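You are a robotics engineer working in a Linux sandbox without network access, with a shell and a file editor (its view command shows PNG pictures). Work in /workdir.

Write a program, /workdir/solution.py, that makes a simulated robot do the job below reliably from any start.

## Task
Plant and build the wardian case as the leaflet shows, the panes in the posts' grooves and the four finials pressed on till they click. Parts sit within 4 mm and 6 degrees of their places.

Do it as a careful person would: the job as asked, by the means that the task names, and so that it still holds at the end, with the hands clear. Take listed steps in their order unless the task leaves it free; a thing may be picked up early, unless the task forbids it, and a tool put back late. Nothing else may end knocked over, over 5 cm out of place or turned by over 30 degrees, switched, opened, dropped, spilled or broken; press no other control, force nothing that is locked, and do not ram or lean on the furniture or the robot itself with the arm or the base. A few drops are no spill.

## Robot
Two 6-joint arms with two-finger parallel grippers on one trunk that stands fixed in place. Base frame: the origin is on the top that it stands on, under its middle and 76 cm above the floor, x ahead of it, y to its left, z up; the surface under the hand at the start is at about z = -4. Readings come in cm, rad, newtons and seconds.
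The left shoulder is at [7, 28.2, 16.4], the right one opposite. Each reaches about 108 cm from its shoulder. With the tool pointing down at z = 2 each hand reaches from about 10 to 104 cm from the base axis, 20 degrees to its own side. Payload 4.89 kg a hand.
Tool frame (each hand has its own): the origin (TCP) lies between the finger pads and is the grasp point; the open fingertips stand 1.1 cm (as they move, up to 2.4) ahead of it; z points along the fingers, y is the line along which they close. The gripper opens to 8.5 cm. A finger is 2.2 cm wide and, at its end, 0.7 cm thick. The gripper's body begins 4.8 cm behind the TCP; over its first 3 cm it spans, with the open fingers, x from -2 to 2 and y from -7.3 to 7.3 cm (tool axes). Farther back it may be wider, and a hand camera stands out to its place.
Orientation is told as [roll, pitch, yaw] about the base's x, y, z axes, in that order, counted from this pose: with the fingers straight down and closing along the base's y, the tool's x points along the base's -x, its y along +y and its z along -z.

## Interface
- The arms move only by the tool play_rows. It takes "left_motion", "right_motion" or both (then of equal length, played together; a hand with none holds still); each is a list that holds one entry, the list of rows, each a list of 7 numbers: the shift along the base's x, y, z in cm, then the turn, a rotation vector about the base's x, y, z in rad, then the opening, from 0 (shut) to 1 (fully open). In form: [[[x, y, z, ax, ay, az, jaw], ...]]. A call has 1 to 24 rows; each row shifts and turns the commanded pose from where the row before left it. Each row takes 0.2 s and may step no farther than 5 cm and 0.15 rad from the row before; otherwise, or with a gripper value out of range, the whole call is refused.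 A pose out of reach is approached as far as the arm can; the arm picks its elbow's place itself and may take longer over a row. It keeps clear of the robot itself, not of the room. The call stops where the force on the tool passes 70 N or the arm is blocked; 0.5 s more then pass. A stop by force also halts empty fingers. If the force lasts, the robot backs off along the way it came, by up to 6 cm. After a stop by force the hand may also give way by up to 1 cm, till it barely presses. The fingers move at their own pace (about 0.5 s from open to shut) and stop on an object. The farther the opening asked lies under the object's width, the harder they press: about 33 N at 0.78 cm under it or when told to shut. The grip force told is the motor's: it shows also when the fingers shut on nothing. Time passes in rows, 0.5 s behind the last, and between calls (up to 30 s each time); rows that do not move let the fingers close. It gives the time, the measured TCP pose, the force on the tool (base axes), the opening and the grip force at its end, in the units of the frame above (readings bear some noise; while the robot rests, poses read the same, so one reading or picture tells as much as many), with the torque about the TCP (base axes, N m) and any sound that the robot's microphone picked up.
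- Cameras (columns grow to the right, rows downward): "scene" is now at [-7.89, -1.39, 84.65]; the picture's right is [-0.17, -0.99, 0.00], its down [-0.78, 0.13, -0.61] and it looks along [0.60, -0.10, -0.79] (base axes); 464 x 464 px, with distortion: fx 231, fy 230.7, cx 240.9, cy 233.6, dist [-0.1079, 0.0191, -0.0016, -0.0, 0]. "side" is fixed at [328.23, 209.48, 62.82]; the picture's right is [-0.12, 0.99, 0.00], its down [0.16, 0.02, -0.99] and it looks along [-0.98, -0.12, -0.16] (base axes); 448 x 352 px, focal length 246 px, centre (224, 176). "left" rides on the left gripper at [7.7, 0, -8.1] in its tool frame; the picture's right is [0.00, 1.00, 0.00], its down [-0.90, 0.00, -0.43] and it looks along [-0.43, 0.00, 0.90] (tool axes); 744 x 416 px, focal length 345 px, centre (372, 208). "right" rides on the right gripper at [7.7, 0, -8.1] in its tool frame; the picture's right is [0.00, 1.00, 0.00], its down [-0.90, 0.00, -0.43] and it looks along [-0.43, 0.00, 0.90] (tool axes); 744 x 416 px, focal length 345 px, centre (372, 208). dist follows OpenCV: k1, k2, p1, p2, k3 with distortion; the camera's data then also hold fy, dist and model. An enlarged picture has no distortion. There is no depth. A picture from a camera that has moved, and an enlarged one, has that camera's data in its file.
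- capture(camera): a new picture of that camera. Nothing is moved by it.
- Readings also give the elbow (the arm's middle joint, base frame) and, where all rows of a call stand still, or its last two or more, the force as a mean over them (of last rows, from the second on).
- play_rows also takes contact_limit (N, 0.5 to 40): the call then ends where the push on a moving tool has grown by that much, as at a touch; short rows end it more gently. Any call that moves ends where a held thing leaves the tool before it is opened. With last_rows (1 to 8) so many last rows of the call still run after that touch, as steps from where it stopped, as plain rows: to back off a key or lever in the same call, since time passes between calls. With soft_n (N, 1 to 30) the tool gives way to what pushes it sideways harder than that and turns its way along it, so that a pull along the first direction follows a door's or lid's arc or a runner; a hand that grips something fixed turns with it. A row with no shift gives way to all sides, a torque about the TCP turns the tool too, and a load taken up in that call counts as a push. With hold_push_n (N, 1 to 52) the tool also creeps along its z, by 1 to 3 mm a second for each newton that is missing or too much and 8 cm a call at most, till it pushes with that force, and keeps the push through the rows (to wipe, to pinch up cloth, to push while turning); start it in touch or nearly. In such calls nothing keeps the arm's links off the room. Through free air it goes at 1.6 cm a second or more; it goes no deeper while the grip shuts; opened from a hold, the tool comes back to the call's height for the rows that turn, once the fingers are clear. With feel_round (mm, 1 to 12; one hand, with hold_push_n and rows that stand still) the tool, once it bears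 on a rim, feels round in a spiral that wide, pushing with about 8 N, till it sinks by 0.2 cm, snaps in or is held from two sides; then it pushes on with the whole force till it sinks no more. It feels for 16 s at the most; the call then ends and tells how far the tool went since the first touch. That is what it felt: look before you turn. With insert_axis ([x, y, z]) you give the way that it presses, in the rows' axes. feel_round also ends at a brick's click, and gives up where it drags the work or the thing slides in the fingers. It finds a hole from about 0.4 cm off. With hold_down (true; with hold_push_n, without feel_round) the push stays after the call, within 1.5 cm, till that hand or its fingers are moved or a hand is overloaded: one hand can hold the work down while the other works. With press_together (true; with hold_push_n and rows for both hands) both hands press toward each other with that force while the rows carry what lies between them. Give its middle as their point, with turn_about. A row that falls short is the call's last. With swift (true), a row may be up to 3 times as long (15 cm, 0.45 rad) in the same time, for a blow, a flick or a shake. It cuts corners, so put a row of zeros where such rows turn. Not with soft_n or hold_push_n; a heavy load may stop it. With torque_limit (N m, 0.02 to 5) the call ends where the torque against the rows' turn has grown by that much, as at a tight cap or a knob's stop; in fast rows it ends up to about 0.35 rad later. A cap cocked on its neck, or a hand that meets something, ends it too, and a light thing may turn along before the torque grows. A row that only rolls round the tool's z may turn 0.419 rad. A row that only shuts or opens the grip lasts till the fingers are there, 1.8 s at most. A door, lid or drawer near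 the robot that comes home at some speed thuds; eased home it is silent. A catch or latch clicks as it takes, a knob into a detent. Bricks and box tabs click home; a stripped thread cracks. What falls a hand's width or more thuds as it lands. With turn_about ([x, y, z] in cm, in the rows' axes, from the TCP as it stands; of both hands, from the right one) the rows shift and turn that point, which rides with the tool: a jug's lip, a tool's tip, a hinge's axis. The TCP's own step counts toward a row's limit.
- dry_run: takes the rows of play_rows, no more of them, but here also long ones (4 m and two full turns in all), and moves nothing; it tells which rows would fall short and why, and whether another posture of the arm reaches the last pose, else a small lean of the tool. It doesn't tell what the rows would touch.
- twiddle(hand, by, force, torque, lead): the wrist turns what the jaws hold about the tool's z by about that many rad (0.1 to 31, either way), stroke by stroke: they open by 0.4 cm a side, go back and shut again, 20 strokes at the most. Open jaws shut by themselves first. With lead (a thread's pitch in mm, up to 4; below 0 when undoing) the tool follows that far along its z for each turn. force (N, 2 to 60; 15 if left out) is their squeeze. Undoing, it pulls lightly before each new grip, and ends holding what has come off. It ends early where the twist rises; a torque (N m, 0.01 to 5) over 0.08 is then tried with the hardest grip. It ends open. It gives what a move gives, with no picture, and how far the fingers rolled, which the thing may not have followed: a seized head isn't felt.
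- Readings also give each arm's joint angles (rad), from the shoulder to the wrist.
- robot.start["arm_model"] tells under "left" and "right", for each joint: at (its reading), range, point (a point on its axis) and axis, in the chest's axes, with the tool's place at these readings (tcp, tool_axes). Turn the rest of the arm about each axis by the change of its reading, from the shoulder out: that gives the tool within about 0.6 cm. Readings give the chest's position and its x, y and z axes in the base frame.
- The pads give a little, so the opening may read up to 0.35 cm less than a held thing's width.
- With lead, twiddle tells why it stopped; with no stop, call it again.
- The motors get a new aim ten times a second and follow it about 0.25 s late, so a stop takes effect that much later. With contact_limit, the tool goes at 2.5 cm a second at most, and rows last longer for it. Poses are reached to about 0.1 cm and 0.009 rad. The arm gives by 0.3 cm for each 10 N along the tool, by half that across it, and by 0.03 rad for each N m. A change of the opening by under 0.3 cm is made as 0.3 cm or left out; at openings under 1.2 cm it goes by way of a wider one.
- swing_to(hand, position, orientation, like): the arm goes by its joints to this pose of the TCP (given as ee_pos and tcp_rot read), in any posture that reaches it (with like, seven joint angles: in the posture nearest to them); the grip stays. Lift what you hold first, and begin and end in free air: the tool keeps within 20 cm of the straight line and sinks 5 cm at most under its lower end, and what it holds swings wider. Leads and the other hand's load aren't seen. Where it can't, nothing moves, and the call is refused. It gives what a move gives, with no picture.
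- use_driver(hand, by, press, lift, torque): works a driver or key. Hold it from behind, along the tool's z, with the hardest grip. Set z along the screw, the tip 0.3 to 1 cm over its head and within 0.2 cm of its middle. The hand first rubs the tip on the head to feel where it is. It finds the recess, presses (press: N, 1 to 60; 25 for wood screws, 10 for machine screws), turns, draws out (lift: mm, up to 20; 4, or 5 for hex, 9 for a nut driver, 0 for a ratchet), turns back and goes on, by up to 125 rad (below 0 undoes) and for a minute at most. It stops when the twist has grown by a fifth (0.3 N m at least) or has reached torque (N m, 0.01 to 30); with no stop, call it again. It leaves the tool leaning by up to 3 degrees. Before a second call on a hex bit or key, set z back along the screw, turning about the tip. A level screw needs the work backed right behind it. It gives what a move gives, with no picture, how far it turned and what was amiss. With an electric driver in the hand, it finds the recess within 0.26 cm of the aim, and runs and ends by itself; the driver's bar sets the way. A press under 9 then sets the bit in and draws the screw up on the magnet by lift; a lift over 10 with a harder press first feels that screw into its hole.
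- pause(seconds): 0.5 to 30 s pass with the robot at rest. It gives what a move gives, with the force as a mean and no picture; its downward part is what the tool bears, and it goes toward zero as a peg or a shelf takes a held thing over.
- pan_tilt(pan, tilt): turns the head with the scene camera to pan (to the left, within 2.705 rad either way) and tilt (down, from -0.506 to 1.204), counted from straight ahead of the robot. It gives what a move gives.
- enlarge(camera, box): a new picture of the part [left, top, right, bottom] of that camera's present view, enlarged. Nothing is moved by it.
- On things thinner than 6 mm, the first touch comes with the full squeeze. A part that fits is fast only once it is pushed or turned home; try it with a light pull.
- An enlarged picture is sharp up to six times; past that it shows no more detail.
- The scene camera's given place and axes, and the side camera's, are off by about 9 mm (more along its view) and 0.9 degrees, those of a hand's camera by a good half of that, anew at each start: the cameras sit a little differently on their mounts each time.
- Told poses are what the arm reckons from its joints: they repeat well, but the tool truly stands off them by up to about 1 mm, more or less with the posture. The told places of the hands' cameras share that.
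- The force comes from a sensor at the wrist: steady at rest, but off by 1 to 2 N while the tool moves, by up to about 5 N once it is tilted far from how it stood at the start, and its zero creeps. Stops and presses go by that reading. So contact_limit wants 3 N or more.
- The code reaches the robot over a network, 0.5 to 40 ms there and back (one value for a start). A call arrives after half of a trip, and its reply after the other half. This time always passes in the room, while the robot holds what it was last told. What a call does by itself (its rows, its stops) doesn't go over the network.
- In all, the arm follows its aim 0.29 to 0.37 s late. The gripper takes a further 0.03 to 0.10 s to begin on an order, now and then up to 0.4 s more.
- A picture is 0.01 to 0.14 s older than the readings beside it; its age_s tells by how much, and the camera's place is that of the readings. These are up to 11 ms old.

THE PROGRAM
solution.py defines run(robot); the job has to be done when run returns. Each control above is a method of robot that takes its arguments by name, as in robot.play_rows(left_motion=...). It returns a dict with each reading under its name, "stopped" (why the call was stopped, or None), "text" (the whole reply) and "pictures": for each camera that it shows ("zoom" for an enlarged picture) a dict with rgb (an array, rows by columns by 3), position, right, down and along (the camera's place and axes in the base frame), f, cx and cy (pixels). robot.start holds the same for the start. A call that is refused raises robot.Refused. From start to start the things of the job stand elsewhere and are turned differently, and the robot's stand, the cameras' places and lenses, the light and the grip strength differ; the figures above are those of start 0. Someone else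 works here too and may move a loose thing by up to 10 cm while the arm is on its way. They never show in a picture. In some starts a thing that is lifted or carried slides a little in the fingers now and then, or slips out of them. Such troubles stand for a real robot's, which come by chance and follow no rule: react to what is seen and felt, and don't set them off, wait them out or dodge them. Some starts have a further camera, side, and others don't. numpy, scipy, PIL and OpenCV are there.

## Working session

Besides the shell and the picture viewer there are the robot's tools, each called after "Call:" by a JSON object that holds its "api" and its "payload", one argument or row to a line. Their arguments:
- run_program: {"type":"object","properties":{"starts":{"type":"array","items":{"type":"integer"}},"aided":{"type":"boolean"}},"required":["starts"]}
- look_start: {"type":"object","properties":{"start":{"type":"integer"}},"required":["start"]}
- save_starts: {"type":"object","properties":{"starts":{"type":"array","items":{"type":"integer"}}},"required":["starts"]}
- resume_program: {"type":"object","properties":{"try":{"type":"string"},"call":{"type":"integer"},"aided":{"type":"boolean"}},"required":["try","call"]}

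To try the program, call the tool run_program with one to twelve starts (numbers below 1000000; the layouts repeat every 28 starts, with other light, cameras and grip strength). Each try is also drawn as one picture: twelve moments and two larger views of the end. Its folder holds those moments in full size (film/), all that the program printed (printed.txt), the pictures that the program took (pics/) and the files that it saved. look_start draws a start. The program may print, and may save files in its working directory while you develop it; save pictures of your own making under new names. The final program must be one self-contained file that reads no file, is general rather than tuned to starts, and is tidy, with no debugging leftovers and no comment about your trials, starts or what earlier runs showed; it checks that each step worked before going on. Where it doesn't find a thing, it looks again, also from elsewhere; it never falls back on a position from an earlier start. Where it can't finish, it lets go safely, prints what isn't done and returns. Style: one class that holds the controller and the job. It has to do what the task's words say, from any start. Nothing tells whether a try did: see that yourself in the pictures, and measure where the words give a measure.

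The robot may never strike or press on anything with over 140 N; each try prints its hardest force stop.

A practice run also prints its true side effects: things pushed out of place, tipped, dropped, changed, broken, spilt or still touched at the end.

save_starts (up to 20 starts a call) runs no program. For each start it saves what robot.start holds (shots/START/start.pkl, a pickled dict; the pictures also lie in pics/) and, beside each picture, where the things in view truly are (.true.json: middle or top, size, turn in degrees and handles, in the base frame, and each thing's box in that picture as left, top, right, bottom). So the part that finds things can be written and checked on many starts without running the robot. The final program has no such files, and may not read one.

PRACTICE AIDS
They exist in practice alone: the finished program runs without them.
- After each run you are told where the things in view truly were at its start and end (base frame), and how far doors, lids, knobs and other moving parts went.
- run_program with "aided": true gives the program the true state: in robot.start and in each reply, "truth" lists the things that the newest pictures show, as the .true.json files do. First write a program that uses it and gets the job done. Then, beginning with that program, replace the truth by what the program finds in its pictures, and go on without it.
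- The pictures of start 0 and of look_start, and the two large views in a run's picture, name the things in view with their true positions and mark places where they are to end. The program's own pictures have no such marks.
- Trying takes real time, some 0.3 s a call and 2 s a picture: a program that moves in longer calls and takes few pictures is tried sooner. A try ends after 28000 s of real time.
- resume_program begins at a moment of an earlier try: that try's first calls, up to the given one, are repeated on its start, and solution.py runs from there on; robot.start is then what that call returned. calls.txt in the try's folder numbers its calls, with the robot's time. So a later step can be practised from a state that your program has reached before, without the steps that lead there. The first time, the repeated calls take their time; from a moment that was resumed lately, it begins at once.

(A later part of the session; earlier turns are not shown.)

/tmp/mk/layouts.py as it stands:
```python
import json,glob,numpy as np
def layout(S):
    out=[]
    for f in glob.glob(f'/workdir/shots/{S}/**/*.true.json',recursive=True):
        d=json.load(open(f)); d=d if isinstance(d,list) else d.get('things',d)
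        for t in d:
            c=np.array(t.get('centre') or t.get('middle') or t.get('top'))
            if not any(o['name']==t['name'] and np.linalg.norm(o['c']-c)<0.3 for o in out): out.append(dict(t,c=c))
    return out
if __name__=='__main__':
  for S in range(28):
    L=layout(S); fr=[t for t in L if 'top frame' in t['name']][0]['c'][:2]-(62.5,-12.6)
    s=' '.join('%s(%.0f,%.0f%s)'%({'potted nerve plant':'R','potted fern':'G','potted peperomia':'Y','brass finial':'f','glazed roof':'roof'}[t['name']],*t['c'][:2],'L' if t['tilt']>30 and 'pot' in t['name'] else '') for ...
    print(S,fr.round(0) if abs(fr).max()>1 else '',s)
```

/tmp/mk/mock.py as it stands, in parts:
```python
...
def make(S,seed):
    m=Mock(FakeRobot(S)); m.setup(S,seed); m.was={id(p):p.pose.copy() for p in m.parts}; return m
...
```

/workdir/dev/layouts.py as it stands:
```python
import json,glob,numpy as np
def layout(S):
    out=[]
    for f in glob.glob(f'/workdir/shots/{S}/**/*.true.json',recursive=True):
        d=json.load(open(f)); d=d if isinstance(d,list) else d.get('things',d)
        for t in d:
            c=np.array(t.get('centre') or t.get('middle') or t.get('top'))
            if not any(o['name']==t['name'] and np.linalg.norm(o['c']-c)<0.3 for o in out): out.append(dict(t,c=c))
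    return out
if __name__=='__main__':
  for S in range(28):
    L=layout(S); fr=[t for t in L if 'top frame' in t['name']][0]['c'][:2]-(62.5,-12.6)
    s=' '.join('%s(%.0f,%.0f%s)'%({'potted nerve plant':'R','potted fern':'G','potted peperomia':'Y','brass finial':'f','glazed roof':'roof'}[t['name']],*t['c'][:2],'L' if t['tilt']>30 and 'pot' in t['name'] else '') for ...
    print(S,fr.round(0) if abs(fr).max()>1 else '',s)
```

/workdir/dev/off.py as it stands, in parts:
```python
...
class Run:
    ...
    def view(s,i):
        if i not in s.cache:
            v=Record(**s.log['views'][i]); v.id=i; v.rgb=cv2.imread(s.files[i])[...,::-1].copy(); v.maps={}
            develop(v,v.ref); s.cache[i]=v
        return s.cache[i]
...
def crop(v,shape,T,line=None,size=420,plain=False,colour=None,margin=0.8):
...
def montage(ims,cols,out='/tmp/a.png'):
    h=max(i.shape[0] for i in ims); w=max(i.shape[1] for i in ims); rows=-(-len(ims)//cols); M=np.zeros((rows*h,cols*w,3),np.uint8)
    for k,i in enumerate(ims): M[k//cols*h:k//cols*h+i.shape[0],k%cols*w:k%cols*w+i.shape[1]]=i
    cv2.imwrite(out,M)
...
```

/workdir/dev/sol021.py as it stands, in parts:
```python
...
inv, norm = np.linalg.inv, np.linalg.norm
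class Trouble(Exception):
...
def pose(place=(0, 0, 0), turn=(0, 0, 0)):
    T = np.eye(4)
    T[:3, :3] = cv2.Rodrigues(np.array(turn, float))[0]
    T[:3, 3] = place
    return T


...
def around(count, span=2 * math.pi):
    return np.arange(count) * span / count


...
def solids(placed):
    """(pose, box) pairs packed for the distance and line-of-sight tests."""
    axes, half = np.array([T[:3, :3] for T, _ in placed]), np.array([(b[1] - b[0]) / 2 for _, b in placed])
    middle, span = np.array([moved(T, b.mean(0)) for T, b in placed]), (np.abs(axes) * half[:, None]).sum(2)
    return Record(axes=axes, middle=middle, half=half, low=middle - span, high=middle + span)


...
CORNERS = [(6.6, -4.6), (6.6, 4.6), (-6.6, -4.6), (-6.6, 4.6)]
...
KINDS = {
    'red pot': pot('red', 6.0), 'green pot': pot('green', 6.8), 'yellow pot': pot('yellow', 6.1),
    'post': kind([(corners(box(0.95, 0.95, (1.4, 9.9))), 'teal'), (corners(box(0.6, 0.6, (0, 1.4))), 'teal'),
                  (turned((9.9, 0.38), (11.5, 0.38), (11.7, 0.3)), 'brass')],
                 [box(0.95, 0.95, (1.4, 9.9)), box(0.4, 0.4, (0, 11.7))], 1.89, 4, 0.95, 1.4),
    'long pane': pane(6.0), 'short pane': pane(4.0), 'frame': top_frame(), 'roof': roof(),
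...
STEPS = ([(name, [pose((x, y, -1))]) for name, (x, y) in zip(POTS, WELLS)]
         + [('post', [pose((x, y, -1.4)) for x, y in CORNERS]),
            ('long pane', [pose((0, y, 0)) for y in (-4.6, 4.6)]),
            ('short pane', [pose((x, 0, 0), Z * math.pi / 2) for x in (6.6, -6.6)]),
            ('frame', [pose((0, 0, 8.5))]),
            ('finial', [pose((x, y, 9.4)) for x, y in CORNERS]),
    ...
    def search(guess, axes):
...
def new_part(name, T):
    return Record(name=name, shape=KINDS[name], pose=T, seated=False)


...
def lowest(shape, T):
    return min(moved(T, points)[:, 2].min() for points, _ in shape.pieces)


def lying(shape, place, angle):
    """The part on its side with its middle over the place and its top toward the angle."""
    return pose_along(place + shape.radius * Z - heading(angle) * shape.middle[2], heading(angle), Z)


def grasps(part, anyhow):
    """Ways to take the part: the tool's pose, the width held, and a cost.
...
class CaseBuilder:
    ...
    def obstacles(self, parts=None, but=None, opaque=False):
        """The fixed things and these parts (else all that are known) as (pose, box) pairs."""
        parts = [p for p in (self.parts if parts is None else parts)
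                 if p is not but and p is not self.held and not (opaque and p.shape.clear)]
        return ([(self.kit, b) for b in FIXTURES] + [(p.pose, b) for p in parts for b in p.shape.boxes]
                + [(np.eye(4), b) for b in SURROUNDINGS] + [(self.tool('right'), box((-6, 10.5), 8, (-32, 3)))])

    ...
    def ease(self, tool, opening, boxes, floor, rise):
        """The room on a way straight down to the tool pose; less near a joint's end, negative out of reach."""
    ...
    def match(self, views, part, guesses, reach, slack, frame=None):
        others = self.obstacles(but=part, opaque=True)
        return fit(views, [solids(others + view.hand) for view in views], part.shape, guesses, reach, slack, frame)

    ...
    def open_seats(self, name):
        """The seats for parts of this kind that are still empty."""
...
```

View /tmp/a.png

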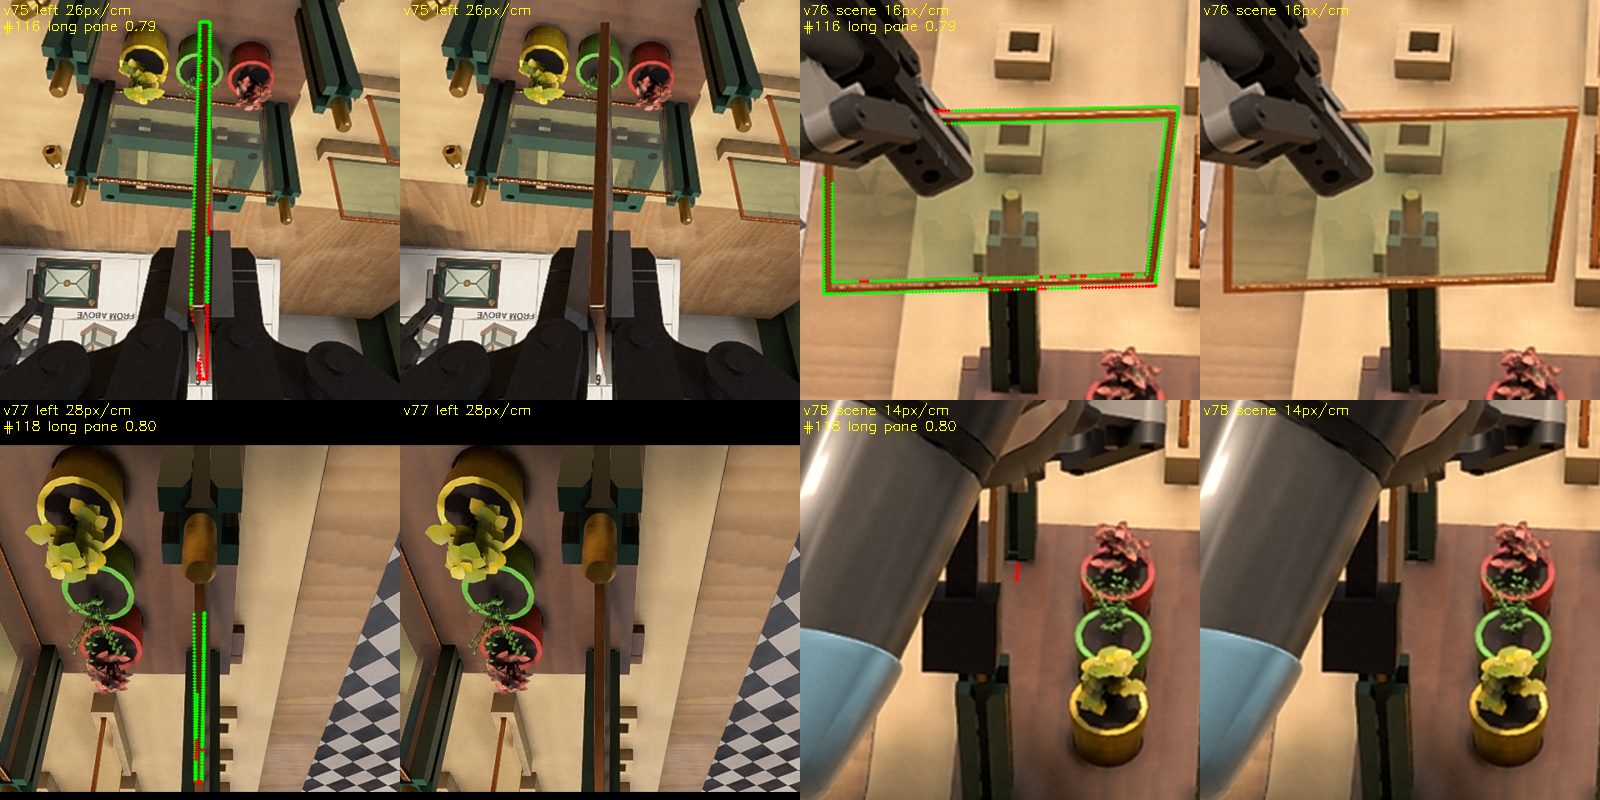

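```bash
cd /workdir; cat > dev/fstat.py <<'E'
import sys,re,glob,numpy as np
num=lambda s:np.array([float(x) for x in re.findall(r'-?\d+\.?\d*(?:e-?\d+)?',s)])
for d in sorted(sum([glob.glob('/workdir/runs/%s_start*'%r) for r in sys.argv[1:]],[])):
    L=open(d+'/log.txt').read().split('\n'); out=[]
    for i,l in enumerate(L):
        m=re.match(r'\s*(\S+)\s+tool (\[.*?\]) z (\[.*?\]) x (\[.*?\]) w (\S+) (\S+)',l)
        if not m: continue
        j=i-1
        while 'loca' not in L[j]: j-=1
        f=re.search(r'loca (.*?) sup \S+ \[.*?\] (\[.*?\]) yaw (\S+) tilt (\S+)',L[j]); name=f[1]
        k=i+1
        while k<len(L) and ' take call' not in L[k]: k+=1
        seg=L[i+1:k]; p,z,x=num(m[2]),num(m[3]),num(m[4])
        slip=[s for s in seg if 'left the tool' in s or 'slipped' in s]
        if name=='finial':
            a=np.radians(float(f[3])); ax=np.array([np.cos(a),np.sin(a),0]); y=np.cross(z,x)
            lean=np.degrees(np.arccos(min(1,-z[2])))*(-1 if z@ax>0.05 else 1); sk=np.degrees(np.arcsin(min(1,abs(y@ax))))
            held=[re.search(r'tilt (\S+) err.*tilt (\S+)',s) for s in seg if ' held finial' in s]
            s='%s%.0f/%.0f w%s'%('U' if float(f[4])<30 else '',lean,sk,m[5])+''.join(' t%.0f'%float(h[1]) for h in held if h and float(h[1])>4)
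            s+=''.join(' !'+q.split('TROUBLE')[1].split(None,1)[1][:22] for q in seg if 'TROUBLE' in q and 'slipped' not in q)
        else: s=name
        if slip:
            e=re.search(r'(\[.*?\]) F',slip[0]); s+=' SLIP dt%.1f d%s'%(float(slip[0].split()[0])-float(m[1]),(num(e[1])-p).round(0) if e else '')
        if name=='finial' or slip: out.append(s)
    print(d.split('/')[-1].replace('start',''),'F'+m[6] if m else '',' | '.join(out))
E
python3 dev/fstat.py 020 021 | cut -c1-520
```

```text
020_0  0/68 w2.81 | 20/0 w1.48 | 20/0 w1.48 SLIP dt0.0 d[-0.  0.  2.] | 20/0 w1.48 | U0/44 w1.48 | 30/0 w1.48 | U0/74 w1.48 | 20/0 w1.48 | U0/1 w1.48 | 24/0 w1.48 | U0/30 w1.48 !no roof was found
020_11  0/45 w1.52 | 0/23 w1.48 | 20/0 w1.48 | U0/38 w1.48 | 20/0 w1.48 | U0/1 w1.48 | 20/0 w1.48 | U0/0 w1.48 | 24/1 w1.48 | U0/24 w1.44
020_15  0/0 w1.47 | 0/1 w1.47 | 0/65 w2.79 | 20/0 w1.47 | 20/0 w1.53 | 20/0 w1.47 | 20/1 w1.47 | 20/0 w1.47 | 20/0 w1.47 | 20/0 w1.47 | 20/1 w1.47 | 20/0 w1.47 | 20/0 w1.47 | 20/0 w1.47 | 20/0 w1.47 | 20/0 w1.47 | 20/0 w1.47 | 20/0 w1.47 | 20/0 w1.47 SLIP dt0.0 d[-0.  0.  2.] | 0/1 w1.47 | 20/1 w1.47 | U0/29 w1.47 !a finial did not click | U0/14 w1.47 !a finial did not click | U0/15 w1.47 !a finial did not click | U0/31 w1.47 !a finial did not click | U0/32 w1.47 !a finial did not click | U0/44 w1.47 | 20/0 w1.47 |
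020_2  0/84 w2.67 | 0/68 w2.81 | 20/0 w1.48 | U0/30 w1.48 | 20/0 w1.48 | U0/1 w1.48 | 20/0 w1.48 | U0/1 w1.48 | 24/0 w1.48 | U0/28 w1.48
020_20  0/89 w2.69 | 14/87 w2.69 | 20/0 w1.5 | U0/44 w1.5 | 20/0 w1.5 | U0/45 w1.5 | 20/0 w1.5 | U0/2 w1.5 | 24/0 w1.5 | U0/30 w1.43
020_26  14/68 w2.79 SLIP dt1.4 d[-0. -0.  8.]
020_3  0/0 w1.47 | 20/0 w1.47 | U0/30 w1.47 | 20/0 w1.47 | U0/45 w1.47 | 20/0 w1.47 | U0/16 w1.47 | 24/0 w1.47 | U0/29 w1.47
020_4  0/90 w2.68
020_5  0/89 w2.67 | 0/67 w2.81 | 0/45 w1.49 | 20/1 w1.49 | U0/32 w1.49 | 20/0 w1.49 | U0/31 w1.49 | 20/0 w1.49 | U0/15 w1.49 | 24/1 w1.49 | U0/29 w1.49
020_6  0/88 w2.68 SLIP dt0.0 d[ 0. -0.  2.] | 14/90 w2.68 | 0/68 w2.81 | 0/0 w1.48 | 20/0 w1.48 | 20/0 w1.48 | 20/1 w1.48 | 20/0 w1.48 SLIP dt1.5 d[ 0. -0.  8.] | 0/0 w1.48 | 20/0 w1.48 | U0/30 w1.48 !a finial did not click | U0/14 w1.48 !a finial did not click | U0/14 w1.48 | 20/0 w1.48 | U0/3 w1.48 | 20/1 w1.48 | U0/1 w1.48 !a finial did not click | U0/18 w1.48 | 26/0 w1.48 | U0/29 w1.44
020_8  -14/44 w1.47 | 20/0 w1.47 | U0/30 w1.44 | 20/0 w1.47 | U0/1 w1.47 | 20/0 w1.47 | U0/45 w1.47 | 24/0 w1.47 !there is no room to se | 24/0 w1.47 | U0/31 w1.47
020_9  14/84 w2.69 SLIP dt2.9 d[-21.  -5.   9.] | 20/0 w1.47 | U0/31 w1.47 | 20/1 w1.47 | U0/0 w1.47 | 20/0 w1.47 | U0/29 w1.47 | 24/0 w1.47 !there is no room to se | 26/0 w1.47 t4 | U0/29 w1.47 | roof SLIP dt1.5 d[-0. -0.  8.]
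021_1  20/0 w1.48 | 20/0 w1.51 !the finial does not go | 20/0 w1.48 | 0/0 w1.48 | 20/0 w1.48 | -28/0 w1.48 | 24/0 w1.48
021_10  20/0 w1.48 | 0/0 w1.48 | 20/0 w1.48 | -14/0 w1.48 | 20/0 w1.48 | -27/1 w1.48 | 26/0 w1.48
021_12  20/0 w1.48 | 0/22 w1.48 | 20/0 w1.48 | 0/23 w1.48 | 0/0 w1.48 | 20/0 w1.48 | 14/45 w1.48 | 26/0 w1.48
021_13  0/67 w2.79 | 30/0 w1.48 !the finial does not go | 30/0 w1.48 | 20/0 w1.52 !there is no room to se | 20/0 w1.48 | 20/0 w1.48 | -14/0 w1.48 | 30/0 w1.48
021_14  
021_15  0/66 w2.79 | 30/0 w1.47 | 24/0 w1.47 | 0/0 w1.47 | 20/0 w1.47 !there is no room to se | 20/0 w1.47 !there is no room to se | 20/1 w1.47 !the finial does not go | 20/1 w1.47 !the finial does not go | 20/1 w1.47 !there is no room to se | 20/1 w1.47 !there is no room to se
021_16  24/0 w1.5 | 20/0 w1.5 | 20/0 w1.5 !there is no room to se | 0/1 w1.5 | 20/0 w1.5 !there is no room to se | 20/0 w1.5 | 28/22 w1.43 SLIP dt3.7 d[-23.  -4.  22.] | 26/0 w1.5
021_17  0/85 w2.73 | 20/0 w1.47 | 30/0 w1.47 | 20/0 w1.47 | 0/22 w1.47 | 20/0 w1.47
021_18  -28/22 w1.32 | 20/0 w1.48 | 20/0 w1.48 | 0/45 w1.48 | 20/0 w1.48 | -27/1 w1.44 !no finial was found !no finial was found !no finial was found !no finial was found !no finial was found !no finial was found SLIP dt3.6 d[-0.  0. 17.]
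021_26  0/60 w2.79 | 20/0 w1.47 | 20/0 w1.47 | 20/0 w1.47 | 26/0 w1.47
021_4  0/90 w2.68 | 20/0 w1.52 | 0/0 w1.48 | 20/0 w1.48 | -14/2 w1.48 | 24/0 w1.48 !there is no room to se | 24/1 w1.52 t7 !there is no room to se | 26/0 w1.48 | 0/1 w1.48 | 24/0 w1.48
021_7  20/0 w1.48 | 31/0 w1.48 | 20/1 w1.48 | 28/22 w1.51 | 30/0 w1.48
```

```bash
cd /workdir; for r in 021_start16 021_start4 021_start13 021_start1; do echo == $r; python3 dev/lg.py $r | awk '/held finial|look finial|EV|TROUBLE|tool/' | awk '$1>690' | grep -B3 -A1 "TROUBLE put" | cut -c1-150; done
```

```text
== 021_start16
896 #271 look finial 0.90/0.90 [73, 38]
906.9 EV 446 row 17 touch {'heard': 'snap'} [55.89, 7.8, 14.04] F [0.0, -0.2, 2.4] w 0.0
928.6 tool [69.06 13.01 0.12] z [0.2 -0.27 -0.94] x [-0.54 0.77 -0.34] w 1.5 33.5
932.3 TROUBLE put there is no room to set the finial down
933.3 EV 460 row 24 touch {} [69.11, 12.92, 0.09] F [1.0, -1.0, 0.4] w 1.5
--
983.8 EV 485 row 11 touch {} [43.76, 9.07, -0.2] F [0.3, -0.4, 0.7] w 1.5
1000.9 tool [44.56 9.18 0.] z [-0.35 -0. -0.94] x [-0.94 -0. 0.35] w 1.5 34.3
1012 #284 held finial 0.51/0.61 [67, 39] [55.76 -1.55 15.38] yaw 95.7 tilt 0.2 err [0.08 0.06 -0.09] 87.0 1
1011.6 TROUBLE put there is no room to set the finial down
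1018.9 EV 503 row 24 touch {} [44.59, 9.19, 0.01] F [0.9, 0.2, 0.7] w 1.5
== 021_start4
949 #185 held finial 0.62/0.70 [67, 29] [68.94 -1.52 19.4] yaw 128.5 tilt 2.1 err [0. -0.07 0.] -106.0 14
958.7 EV 501 row 9 touch w {} [53.95, -2.43, 11.56] F [-1.1, -4.9, 0.5] w 1.48
961 #187 held finial 0.62/0.70 [66, 33] [55.73 -1.31 11.33] yaw -146.4 tilt 3.3 err [0.09 -0.06 -0.07] -24.0 12
963.2 TROUBLE put there is no room to set the finial down
970.4 EV 507 row 24 touch {} [48.38, -12.78, 0.0] F [-0.2, 0.8, 1.3] w 1.48
1012.5 tool [48.37 -12.7 0.] z [-0.42 -0.01 -0.91] x [0.91 0.03 -0.42] w 1.52 25.8
1022 #204 held finial 0.60/0.76 [48, 34] [68.86 -1.4 15.55] yaw -147.0 tilt 6.9 err [0.03 0.05 0.05] -23.0 10
1022.0 TROUBLE put there is no room to set the finial down
1027.3 EV 537 row 24 touch {} [48.45, -12.73, -0.02] F [0.3, 1.0, 1.5] w 1.48
== 021_start13
753 #159 held finial 0.52/0.70 [67, 24] [69.31 -1.32 17.19] yaw 135.1 tilt 2.2 err [-0.02 0.02 -0.02] 125.0 5
762.8 EV 401 row 10 touch {} [67.49, -2.57, 12.01] F [0.0, -3.0, -0.8] w 1.48
765 #161 held finial 0.68/0.75 [68, 27] [69.45 -1.63 11.3] yaw -155.0 tilt 2.1 err [0.11 -0. -0.02] -160.0 3
767.4 TROUBLE put the finial does not go into its seat
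772.6 EV 406 row 24 touch {} [23.43, 17.38, -1.28] F [-0.8, -0.1, 4.4] w 1.48
--
981.5 EV 503 row 17 touch {'heard': 'snap'} [69.37, -1.18, 14.03] F [-0.7, 0.3, 2.5] w 0.0
1002.4 tool [43.64 -5.47 -0.09] z [0.26 0.21 -0.94] x [-0.73 -0.6 -0.34] w 1.52 29.0
1013 #201 held finial 0.55/0.81 [53, 51] [69.44 7.82 15.43] yaw 48.7 tilt 1.0 err [-0. -0.05 0.02] 59.0 3
1012.6 TROUBLE put there is no room to set the finial down
1019.7 EV 522 row 24 touch {} [43.59, -5.53, -0.11] F [-0.1, -0.6, -0.5] w 1.48
== 021_start1
743 #161 held finial 0.68/0.68 [67, 26]
749.9 EV 403 row 10 touch {} [54.87, -0.02, 11.64] F [0.6, 0.7, -1.4] w 1.48
752 #163 held finial 0.65/0.67 [60, 26]
754.6 TROUBLE put the finial does not go into its seat
760.9 EV 409 row 24 touch {} [47.03, -14.0, -0.11] F [1.0, -0.8, 0.1] w 1.48
```

```bash
cd /workdir/dev; export OMP_NUM_THREADS=1; cat > fseat.py <<'E'
from mock import *
np.set_printoptions(precision=2,suppress=True,linewidth=200)
for S in (1,9,20):
  m=make(S,0); m.parts=[]
  for n,seats in STEPS[:7]:
    for T in seats: p=new_part(n,m.kit@T); p.seated=True; m.parts.append(p)
  seats=m.open_seats('finial'); f=new_part('finial',lying(KINDS['finial'],np.array([40,0,-2.8]),0.))
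  for full in (0,1):
    for i,seat in enumerate(seats):
      boxes=solids(m.obstacles()+[(T,b) for j,T in enumerate(seats) if j!=i and full for b in f.shape.boxes]); s=''
      for w in grasps(f,False):
        g=inv(w.tool)@f.pose; lean=math.degrees(math.acos(-w.tool[2,2])); r=[]
        for a in around(24):
            tool=seat@pose(turn=Z*a)@inv(g)
            if tool[1,2]<0.6:
                e=m.ease(tool,w.width+1.3,boxes,lowest(f.shape,seat),5.9)
                if e>0.1: r.append((round(math.degrees(math.atan2(tool[1,2],tool[0,2]))),round(e,1),tool[2,0]>0))
        if r: s+=' | %.0f%s '%(lean,'u' if r[0][2] else 'd')+' '.join('%d:%.1f'%x[:2] for x in sorted(r))
      print(S,full,CORNERS[i],s)
E
python3 fseat.py | cut -c1-420
```

```text
1 0 (6.6, -4.6)  | 20u -135:0.2 -120:0.3 -75:0.4 | 20d -135:0.2 -120:0.3 -75:0.4 | 25u -120:0.7 30:0.5 | 25d -120:0.7 30:0.5 | 30u -120:0.7 -105:0.5 15:0.7 30:0.7 | 30d -120:0.7 -105:0.5 30:0.7
1 0 (6.6, 4.6)  | 20u -135:0.7 -120:0.7 -105:0.3 -75:0.1 -60:0.7 -45:0.3 | 20d -135:0.5 -120:0.7 -105:0.3 -75:0.1 -60:0.7 -45:0.7 -30:0.7 | 25u -135:0.7 -120:0.7 | 25d -135:0.7 -120:0.7 -30:0.7 | 30u -135:0.7 -120:0.7 | 30d -135:0.7 -120:0.7 -30:0.7
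1 0 (-6.6, -4.6)  | 20u -75:0.5 -60:0.3 0:0.4 15:0.6 | 20d -75:0.5 -60:0.3 -45:0.2 -30:0.7 -15:0.7 0:0.7 15:0.6 | 25u -60:0.7 30:0.3 | 25d -60:0.7 30:0.3 | 30u -75:0.7 -60:0.7 30:0.6 | 30d -75:0.7 -60:0.7 30:0.6
1 0 (-6.6, 4.6)  | 20u -150:0.7 -135:0.7 -120:0.7 -105:0.3 -60:0.7 -45:0.2 15:0.7 30:0.2 | 20d -150:0.1 -135:0.5 -120:0.7 -105:0.3 -60:0.7 -45:0.7 -30:0.7 -15:0.7 0:0.7 15:0.7 30:0.2 | 25u -150:0.7 -60:0.7 -45:0.4 | 25d -150:0.3 -60:0.7 -45:0.7 -30:0.7 | 30u -165:0.7 -150:0.7 -60:0.7 -45:0.5 | 30d -150:0.5 -60:0.7 -45:0.7 -30:0.7
1 1 (6.6, -4.6)  | 25u 30:0.5 | 25d 30:0.5 | 30u 15:0.1 30:0.7 | 30d 30:0.7
1 1 (6.6, 4.6)  | 20u -135:0.7 -120:0.7 -105:0.3 -75:0.1 -60:0.7 -45:0.3 | 20d -135:0.5 -120:0.7 -105:0.3 -75:0.1 -60:0.7 -45:0.7 | 25u -135:0.7 -120:0.7 | 25d -135:0.7 -120:0.7 -30:0.6 | 30u -135:0.7 -120:0.7 | 30d -135:0.7 -120:0.7 -30:0.7
1 1 (-6.6, -4.6)  | 20u 0:0.4 15:0.6 | 20d -30:0.7 -15:0.7 0:0.7 15:0.6 | 25u 30:0.3 | 25d 30:0.3 | 30u 30:0.6 | 30d 30:0.6
1 1 (-6.6, 4.6)  | 20u -135:0.7 -120:0.7 -105:0.3 -60:0.7 -45:0.2 15:0.7 30:0.2 | 20d -135:0.5 -120:0.7 -105:0.3 -60:0.7 -45:0.7 -30:0.7 -15:0.7 0:0.7 15:0.7 30:0.2 | 25u -150:0.6 -60:0.7 -45:0.4 | 25d -150:0.3 -60:0.7 -45:0.7 -30:0.7 | 30u -165:0.1 -150:0.7 -60:0.7 -45:0.5 | 30d -150:0.5 -60:0.7 -45:0.7 -30:0.7
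9 0 (6.6, -4.6)  | 20u -135:0.2 -120:0.3 -105:0.2 -75:0.2 | 20d -135:0.2 -120:0.3 -105:0.2 -75:0.2 | 25u -120:0.7 30:0.6 | 25d -120:0.7 30:0.6 | 30u -120:0.7 -105:0.6 15:0.7 30:0.7 | 30d -120:0.7 -105:0.6 30:0.7
9 0 (6.6, 4.6)  | 20u -135:0.7 -120:0.7 -105:0.4 -60:0.5 -45:0.4 | 20d -135:0.3 -120:0.7 -105:0.4 -60:0.5 -45:0.7 -30:0.7 | 25u -135:0.7 -120:0.7 | 25d -135:0.6 -120:0.7 -30:0.7 | 30u -150:0.3 -135:0.7 -120:0.7 | 30d -150:0.3 -135:0.7 -120:0.7 -30:0.7
9 0 (-6.6, -4.6)  | 20u -105:0.2 -75:0.2 -60:0.3 0:0.2 15:0.7 30:0.1 | 20d -105:0.2 -75:0.2 -60:0.3 -45:0.2 -30:0.7 -15:0.7 0:0.7 15:0.7 30:0.1 | 25u -60:0.7 30:0.4 | 25d -60:0.7 30:0.4 | 30u -75:0.7 -60:0.7 30:0.6 | 30d -75:0.7 -60:0.7 30:0.6
9 0 (-6.6, 4.6)  | 20u -150:0.7 -135:0.7 -120:0.7 -105:0.5 -60:0.4 -45:0.5 15:0.6 30:0.4 | 20d -135:0.3 -120:0.7 -105:0.5 -60:0.4 -45:0.7 -30:0.7 -15:0.7 0:0.7 15:0.7 30:0.4 | 25u -150:0.7 -60:0.6 -45:0.7 | 25d -150:0.2 -60:0.6 -45:0.7 -30:0.7 | 30u -165:0.7 -150:0.7 -60:0.7 -45:0.7 | 30d -150:0.3 -60:0.7 -45:0.7 -30:0.7
9 1 (6.6, -4.6)  | 25u 30:0.6 | 25d 30:0.6 | 30u 15:0.1 30:0.7 | 30d 30:0.7
9 1 (6.6, 4.6)  | 20u -135:0.7 -120:0.7 -105:0.4 -60:0.5 -45:0.4 | 20d -135:0.3 -120:0.7 -105:0.4 -60:0.5 -45:0.7 | 25u -135:0.7 -120:0.7 | 25d -135:0.6 -120:0.7 -30:0.6 | 30u -150:0.3 -135:0.7 -120:0.7 | 30d -150:0.3 -135:0.7 -120:0.7 -30:0.7
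9 1 (-6.6, -4.6)  | 20u 0:0.2 15:0.7 30:0.1 | 20d -30:0.7 -15:0.7 0:0.7 15:0.7 30:0.1 | 25u 30:0.4 | 25d 30:0.4 | 30u 30:0.6 | 30d 30:0.6
9 1 (-6.6, 4.6)  | 20u -135:0.7 -120:0.7 -105:0.5 -60:0.4 -45:0.5 15:0.6 30:0.4 | 20d -135:0.3 -120:0.7 -105:0.5 -60:0.4 -45:0.7 -30:0.7 -15:0.7 0:0.7 15:0.7 30:0.4 | 25u -150:0.6 -60:0.6 -45:0.7 | 25d -150:0.2 -60:0.6 -45:0.7 -30:0.7 | 30u -165:0.1 -150:0.7 -60:0.7 -45:0.7 | 30d -150:0.3 -60:0.7 -45:0.7 -30:0.7
20 0 (6.6, -4.6)  | 20u -120:0.3 -105:0.2 -75:0.2 | 20d -120:0.3 -105:0.2 -75:0.2 | 25u -120:0.7 30:0.7 | 25d -120:0.7 30:0.7 | 30u -120:0.7 -105:0.6 15:0.7 30:0.7 | 30d -120:0.7 -105:0.6 30:0.7
20 0 (6.6, 4.6)  | 20u -120:0.7 -105:0.4 -60:0.5 -45:0.4 | 20d -120:0.7 -105:0.4 -60:0.5 -45:0.7 -30:0.7 | 25u -120:0.7 | 25d -120:0.7 -30:0.7 | 30u -135:0.5 -120:0.7 | 30d -135:0.5 -120:0.7 -30:0.7
20 0 (-6.6, -4.6)  | 20u -105:0.2 -75:0.2 -60:0.3 0:0.1 15:0.7 30:0.2 | 20d -105:0.2 -75:0.2 -60:0.3 -45:0.2 -30:0.7 -15:0.7 0:0.7 15:0.7 30:0.2 | 25u -60:0.7 30:0.5 | 25d -60:0.7 30:0.5 | 30u -75:0.7 -60:0.7 30:0.7 | 30d -75:0.7 -60:0.7 30:0.7
20 0 (-6.6, 4.6)  | 20u -150:0.7 -135:0.7 -120:0.7 -105:0.5 -60:0.4 -45:0.5 15:0.5 30:0.5 | 20d -135:0.3 -120:0.7 -105:0.5 -60:0.4 -45:0.7 -30:0.7 -15:0.7 0:0.7 15:0.7 30:0.5 | 25u -150:0.7 -60:0.7 -45:0.7 | 25d -150:0.2 -60:0.7 -45:0.7 -30:0.7 | 30u -165:0.7 -150:0.7 -60:0.7 -45:0.7 | 30d -150:0.3 -60:0.7 -45:0.7 -30:0.7
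20 1 (6.6, -4.6)  | 25u 30:0.6 | 25d 30:0.6 | 30u 15:0.1 30:0.7 | 30d 30:0.7
20 1 (6.6, 4.6)  | 20u -120:0.7 -105:0.4 -60:0.5 -45:0.4 | 20d -120:0.7 -105:0.4 -60:0.5 -45:0.7 | 25u -120:0.7 | 25d -120:0.7 -30:0.6 | 30u -135:0.5 -120:0.7 | 30d -135:0.5 -120:0.7 -30:0.7
20 1 (-6.6, -4.6)  | 20u 0:0.1 15:0.7 30:0.2 | 20d -30:0.7 -15:0.7 0:0.7 15:0.7 30:0.2 | 25u 30:0.5 | 25d 30:0.5 | 30u 30:0.7 | 30d 30:0.7
20 1 (-6.6, 4.6)  | 20u -135:0.7 -120:0.7 -105:0.5 -60:0.4 -45:0.5 15:0.5 30:0.5 | 20d -135:0.3 -120:0.7 -105:0.5 -60:0.4 -45:0.7 -30:0.7 -15:0.7 0:0.7 15:0.7 30:0.5 | 25u -150:0.6 -60:0.7 -45:0.7 | 25d -150:0.2 -60:0.7 -45:0.7 -30:0.7 | 30u -165:0.1 -150:0.7 -60:0.7 -45:0.7 | 30d -150:0.3 -60:0.7 -45:0.7 -30:0.7
```

```bash
cd /workdir; python3 dev/lg.py 021_start1 670 760 | cut -c1-150; echo; python3 dev/lg.py 021_start13 675 770 | cut -c1-150; echo; python3 dev/lg.py 021_start4 895 965 | cut -c1-150; grep -h "held0\? finial" runs/021_start1/log.txt | head -4 | cut -c1-170
```

```text
670 #141 held finial 0.56/0.60 [67, 41]
679.7 EV 355 row 10 touch {} [53.87, -1.53, 11.54] F [0.7, 3.5, 0.0] w 1.48
682 #143 held finial 0.55/0.56 [63, 38]
690 #145 held finial 0.57/0.61 [67, 42]
698.8 EV 364 row 10 touch {} [53.87, -1.59, 11.56] F [0.8, 4.0, 0.5] w 1.48
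701 #147 held finial 0.53/0.61 [62, 35] [56.03 -1.64 10.82] yaw 177.4 tilt 0.6 err [0.26 0.04 -0.48] 162.0 0
707 #149 held finial 0.41/0.66 [67, 34] [55.72 -1.74 17.66] yaw -155.7 tilt 2.2 err [0.05 0.05 -0.04] -170.0 1
714.8 EV 373 row 10 touch {} [54.69, -0.26, 11.64] F [-0.6, 2.1, -1.3] w 1.48
717 #151 held finial 0.69/0.69 [60, 27]
723 #153 held finial 0.53/0.60 [67, 41] [55.95 -1.64 17.3] yaw 96.3 tilt 0.1 err [-0.02 -0.06 0.] 81.0 3
727.9 EV 382 row 9 touch w {} [54.7, 0.2, 11.67] F [0.2, 0.4, -0.8] w 1.48
730 #155 held finial 0.63/0.62 [65, 26]
734 #157 held finial 0.70/0.69 [67, 26]
737.8 EV 391 row 8 touch w {} [54.89, 0.31, 11.67] F [-0.1, 1.3, -1.3] w 1.48
740 #159 held finial 0.66/0.67 [63, 26]
743 #161 held finial 0.68/0.68 [67, 26]
749.9 EV 403 row 10 touch {} [54.87, -0.02, 11.64] F [0.6, 0.7, -1.4] w 1.48
752 #163 held finial 0.65/0.67 [60, 26]
754.6 TROUBLE put the finial does not go into its seat
754.6 back_off call 406

678 #143 held finial 0.61/0.73 [68, 50] [69.42 -1.33 17.28] yaw 65.7 tilt 1.0 err [-0.12 0. 0.06] 58.0 1
684.7 EV 356 row 10 touch {} [70.39, 0.4, 11.9] F [-1.7, -3.2, 6.2] w 1.48
687 #145 held finial 0.74/0.75 [68, 49]
697 #147 held finial 0.67/0.67 [68, 27]
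705.3 EV 367 row 10 touch {} [67.66, -2.36, 11.9] F [0.1, -3.2, -1.1] w 1.48
708 #149 held finial 0.51/0.71 [68, 28] [69.61 -1.43 11.28] yaw -155.3 tilt 3.0 err [0.08 0. -0.03] -158.0 0
714 #151 held finial 0.67/0.71 [68, 25]
725.1 EV 379 row 10 touch {} [67.4, -2.46, 12.01] F [-0.1, -2.6, -0.9] w 1.48
728 #153 held finial 0.78/0.78 [63, 25]
735 #155 held finial 0.70/0.73 [68, 25]
743.3 EV 389 row 9 touch w {} [67.48, -2.36, 12.06] F [0.2, -2.6, -0.9] w 1.48
746 #157 held finial 0.73/0.75 [68, 25]
753 #159 held finial 0.52/0.70 [67, 24] [69.31 -1.32 17.19] yaw 135.1 tilt 2.2 err [-0.02 0.02 -0.02] 125.0 5
762.8 EV 401 row 10 touch {} [67.49, -2.57, 12.01] F [0.0, -3.0, -0.8] w 1.48
765 #161 held finial 0.68/0.75 [68, 27] [69.45 -1.63 11.3] yaw -155.0 tilt 2.1 err [0.11 -0. -0.02] -160.0 3
767.4 TROUBLE put the finial does not go into its seat
767.4 back_off call 404

896 #180 loca finial 0.70 [63] [78.88 -14.31 -2.03] yaw -62.0 tilt 90.1 err [0.05 0.04 0.07] -163.0 103
904 #181 loca finial 0.69 [61] [78.92 -14.43 -2.04] yaw -63.7 tilt 90.1 err [0.09 -0.09 0.06] -163.0 103
906.1 tool [78.47 -13.46 -0.05] z [0.11 -0.21 -0.97] x [-0.46 0.86 -0.24] w 1.48 26.0
919.1 EV 481 row 13 touch {} [47.03, -12.82, -0.08] F [0.6, -1.3, 1.6] w 1.48
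926.1 take call 484 finial
929 #182 loca finial 0.85 [65] [47.91 -12.76 -2.05] yaw 2.8 tilt 90.0 err [-0.12 -0.02 0.05] -97.0 103
938 #183 loca finial 0.80 [67] [47.92 -12.78 -2.05] yaw 2.9 tilt 90.0 err [-0.11 -0.03 0.05] -97.0 103
939.4 tool [48.32 -12.71 0.01] z [-0.42 -0.03 -0.91] x [-0.91 -0.04 0.42] w 1.48 25.8
949 #185 held finial 0.62/0.70 [67, 29] [68.94 -1.52 19.4] yaw 128.5 tilt 2.1 err [0. -0.07 0.] -106.0 14
958.7 EV 501 row 9 touch w {} [53.95, -2.43, 11.56] F [-1.1, -4.9, 0.5] w 1.48
961 #187 held finial 0.62/0.70 [66, 33] [55.73 -1.31 11.33] yaw -146.4 tilt 3.3 err [0.09 -0.06 -0.07] -24.0 12
963.2 TROUBLE put there is no room to set the finial down
963.2 back_off call 504
 608.1   fit#134 held0 finial sup 0.57 [68, 48] [69.13  7.59 15.22] yaw 69.9 tilt 0.1 err [-5.23 -4.83 17.32] tyaw 122.0 tilt 90 0.0s
 608.1   fit#135 held finial sup 0.71 [68, 48] [69.12  7.51 15.13] yaw 70.8 tilt 0.0 err [-5.25 -4.91 17.23] tyaw 122.0 tilt 90 0.3s
 670.4   fit#140 held0 finial sup 0.56 [68, 40] [55.92 -1.5  15.25] yaw 99.9 tilt 0.5 err [-0.05 -0.02 -0.05] tyaw 82.0 tilt 1 0.0s
 670.4   fit#141 held finial sup 0.60 [67, 41] [55.9  -1.52 15.31] yaw 98.2 tilt 1.9 err [-0.07 -0.04  0.01] tyaw 82.0 tilt 1 0.3s
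```

```bash
cd /workdir/dev; python3 - <<'E'
from off import *
ims=[]
for r,ids in (('021_start1',(143,151,155,159)),('021_start13',(145,149,153,157))):
    R=Run(r)
    for i in ids:
        f=R.fits[i]; v=R.view(f['views'][0]); print(r,i,R.log['off'],f['pose'][:3,3],[(t['name'][-6:],t['centre']) for t in v.truth if ('post' in t['name'] or 'finial' in t['name'] or 'frame' in t['name']) and norm(np.array(t['centre'][:2])-f['pose'][:2,3])<9])
        ims.append(crop(v,KINDS['finial'],f['pose'],None,380,margin=1.0))
montage(ims,4)
E
```

```text
021_start1 143 [-0.03 -0.08 -0.  ] [55.86 -1.55  9.81] [('r post', [55.9, -1.4, 4.1]), (' frame', [62.6, 3.1, 8.5]), ('finial', [47.4, -2.5, -2.1]), ('finial', [55.8, -1.5, 11.3])]
021_start1 151 [-0.03 -0.08 -0.  ] [56.08 -1.59  9.87] [('r post', [55.9, -1.4, 4.1]), (' frame', [62.6, 3.1, 8.5]), ('finial', [47.4, -2.5, -2.1]), ('finial', [56.1, -1.5, 11.2])]
021_start1 155 [-0.03 -0.08 -0.  ] [55.71 -1.5   9.94] [('r post', [55.9, -1.4, 4.1]), (' frame', [62.6, 3.2, 8.5]), ('finial', [47.4, -2.5, -2.1]), ('finial', [55.8, -1.4, 11.3])]
021_start1 159 [-0.03 -0.08 -0.  ] [55.9  -1.39  9.92] [('r post', [55.9, -1.4, 4.1]), (' frame', [62.6, 3.1, 8.5]), ('finial', [47.4, -2.5, -2.1]), ('finial', [55.9, -1.3, 11.3])]
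021_start13 145 [ 0.14 -0.03  0.02] [69.37 -1.3   9.94] [('r post', [69.1, -1.4, 4.1]), (' frame', [62.6, 3.2, 8.5]), ('finial', [69.3, -1.3, 11.3])]
021_start13 149 [ 0.14 -0.03  0.02] [69.68 -1.4   9.94] [('r post', [69.1, -1.4, 4.1]), (' frame', [62.6, 3.2, 8.5]), ('finial', [69.4, -1.4, 11.3])]
021_start13 153 [ 0.14 -0.03  0.02] [69.26 -1.38  9.94] [('r post', [69.2, -1.4, 4.1]), (' frame', [62.6, 3.2, 8.5]), ('finial', [69.0, -1.4, 11.3])]
021_start13 157 [ 0.14 -0.03  0.02] [69.32 -1.24  9.94] [('r post', [69.1, -1.4, 4.1]), (' frame', [62.6, 3.2, 8.5]), ('finial', [69.1, -1.3, 11.3])]
```

View /tmp/a.png

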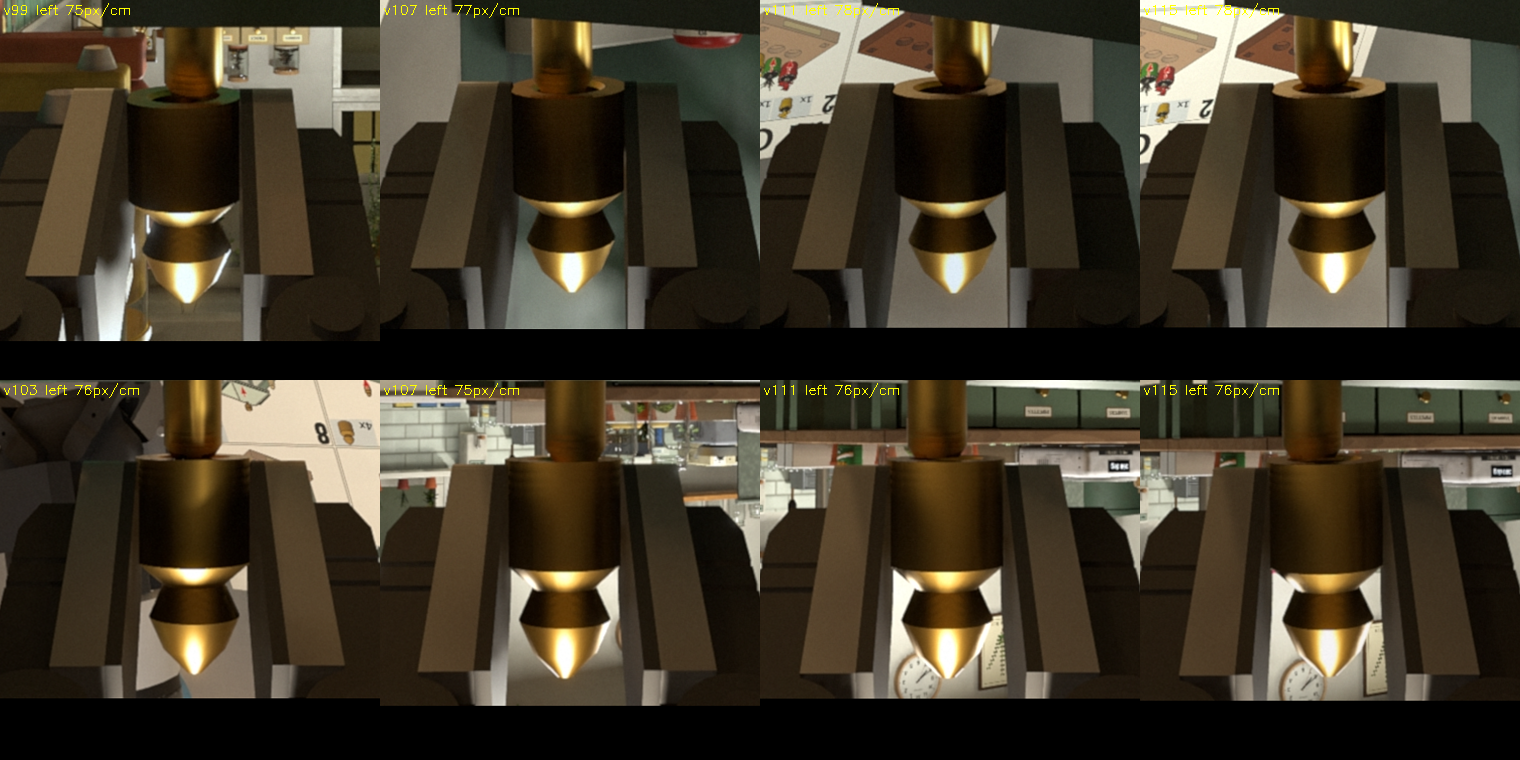

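```bash
cd /workdir; sed -n '252,263p' runs/021_start15/calls.txt | cut -c1-220; echo; sed -n '349,357p' runs/021_start1/calls.txt | cut -c1-220; python3 dev/lg.py 021_start12 | grep -B4 -A3 TROUBLE | cut -c1-220
```

```text
252 466.2 s play_rows
253 470.1 s play_rows
254 475.6 s play_rows
255 475.6 s enlarge
256 475.7 s enlarge
257 481.5 s play_rows
258 484.2 s play_rows
259 485.0 s play_rows
260 485.8 s play_rows
261 491.3 s play_rows
262 495.6 s play_rows
263 496.8 s play_rows

349 670.4 s play_rows
350 670.5 s enlarge
351 670.6 s enlarge
352 676.3 s play_rows
353 678.9 s play_rows
354 679.7 s play_rows
355 682.3 s play_rows
356 682.3 s enlarge
357 682.4 s enlarge
748.3 tool [24.51 -4.78 -0.33] z [0. 0. -1.] x [-0.64 -0.77 -0.] w 1.48 25.6
760.6 EV 405 row 11 touch {} [27.85, -12.96, -0.32] F [0.0, -0.5, 0.4] w 1.48
767.0 take call 408 finial
768 #148 loca finial 0.85 [65] [28.24 -13.29 -2.08] yaw -22.9 tilt 90.0 err [0.02 -0.01 0.05] -113.0 90
768.5 TROUBLE take there is no room to take the finial
768.5 back_off call 410
771.5 survey call 412
785.7 parts [('finial', [28.5, -13.4, -2.1]), ('finial', [74.8, -3.3, -2.1]), ('roof', [34.0, -0.9, 0.8])] lacking {}
--
957.9 EV 514 row 17 touch {'heard': 'snap'} [69.13, -1.35, 13.99] F [-0.4, 0.1, 2.3] w 0.0
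964.1 take call 515 roof
967 #171 loca roof 0.80 [864] [34.01 -0.91 0.43] yaw 0.0 tilt 0.1 err [-0.01 -0.03 0.05] 180.0 0
977 #172 loca roof 0.09 [610] [34.19 -0.39 0.42] yaw -2.0 tilt 0.0 err [1.57 -4.52 0.05] 178.0 0
977.1 TROUBLE take the roof is not where it was
977.1 back_off call 524
980.4 survey call 526
994.5 parts [('roof', [32.6, 4.1, 0.8])] lacking {}
```

```bash
cd /workdir; cat > solution.py <<'E'
import numpy as np
np.set_printoptions(precision=3,suppress=True)
def run(robot):
    R=[robot.start]
    def play(rows,**o):
        R[0]=robot.play_rows(left_motion=[[[*map(float,r)]+[0.]*(7-len(r)) for r in rows]],**o); return R[0]
    def show(tag):
        r=R[0]; print(tag,'t%.1f'%r['time_s'],r['left_ee_pos'],'F',r['left_ft_force'],'M',r['left_moment'],'w',r['left_grip_width'],str(r['stopped'])[:150],r.get('heard',''))
    still=[(0,0,0)]*4
    def go(p,n=8): play([(np.array(p)-R[0]['left_ee_pos'])/n]*n)
    if robot.start['left_grip_width']<0.6:
        home=np.array(robot.start['left_ee_pos'])
        for name,dy,yaw in (('good',-0.14,-0.014),('good2',-0.08,0),('jam',0,0.014)):
            play([(0,0,0,0,0,yaw)]); go(home+(0,dy,0)); go(home+(0,dy,0),1)
            play(still); show(name+' base')
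            if name=='good': print(R[0]['text'][:900])
            for k in range(4):
                play([(0,0,-0.1)]*4+still,contact_limit=3); show(' down')
            play(still); show(' rest')
        robot.enlarge(camera='left',box=[186,104,558,312])
    else:
        home=np.array(robot.start['left_ee_pos'])
        for k,d in enumerate([(0,0),(0.2,0),(0,-0.2),(-0.25,0.1),(0.1,0.3),(-0.15,-0.15)]):
            go(home+(*d,0)); go(home+(*d,0),1)
            play([(0,0,-0.1)]*18,contact_limit=6); show('%s touch'%(d,))
            r=play(still[:2],hold_push_n=6,feel_round=4,insert_axis=[0,0,-1]); show(' feel')
            print('   ',r['text'][:260].replace('\n',' '))
            t=robot.enlarge(camera='left',box=[186,104,558,312])['truth']; print('   ',[(x['centre'],x['tilt']) for x in t if 'finial' in x['name'] and abs(x['centre'][0]-56)<2])
            play([(0,0,(home[2]-R[0]['left_ee_pos'][2])/8)]*8)
E
cp solution.py dev/x_feel.py
```

```text
(no output)
```

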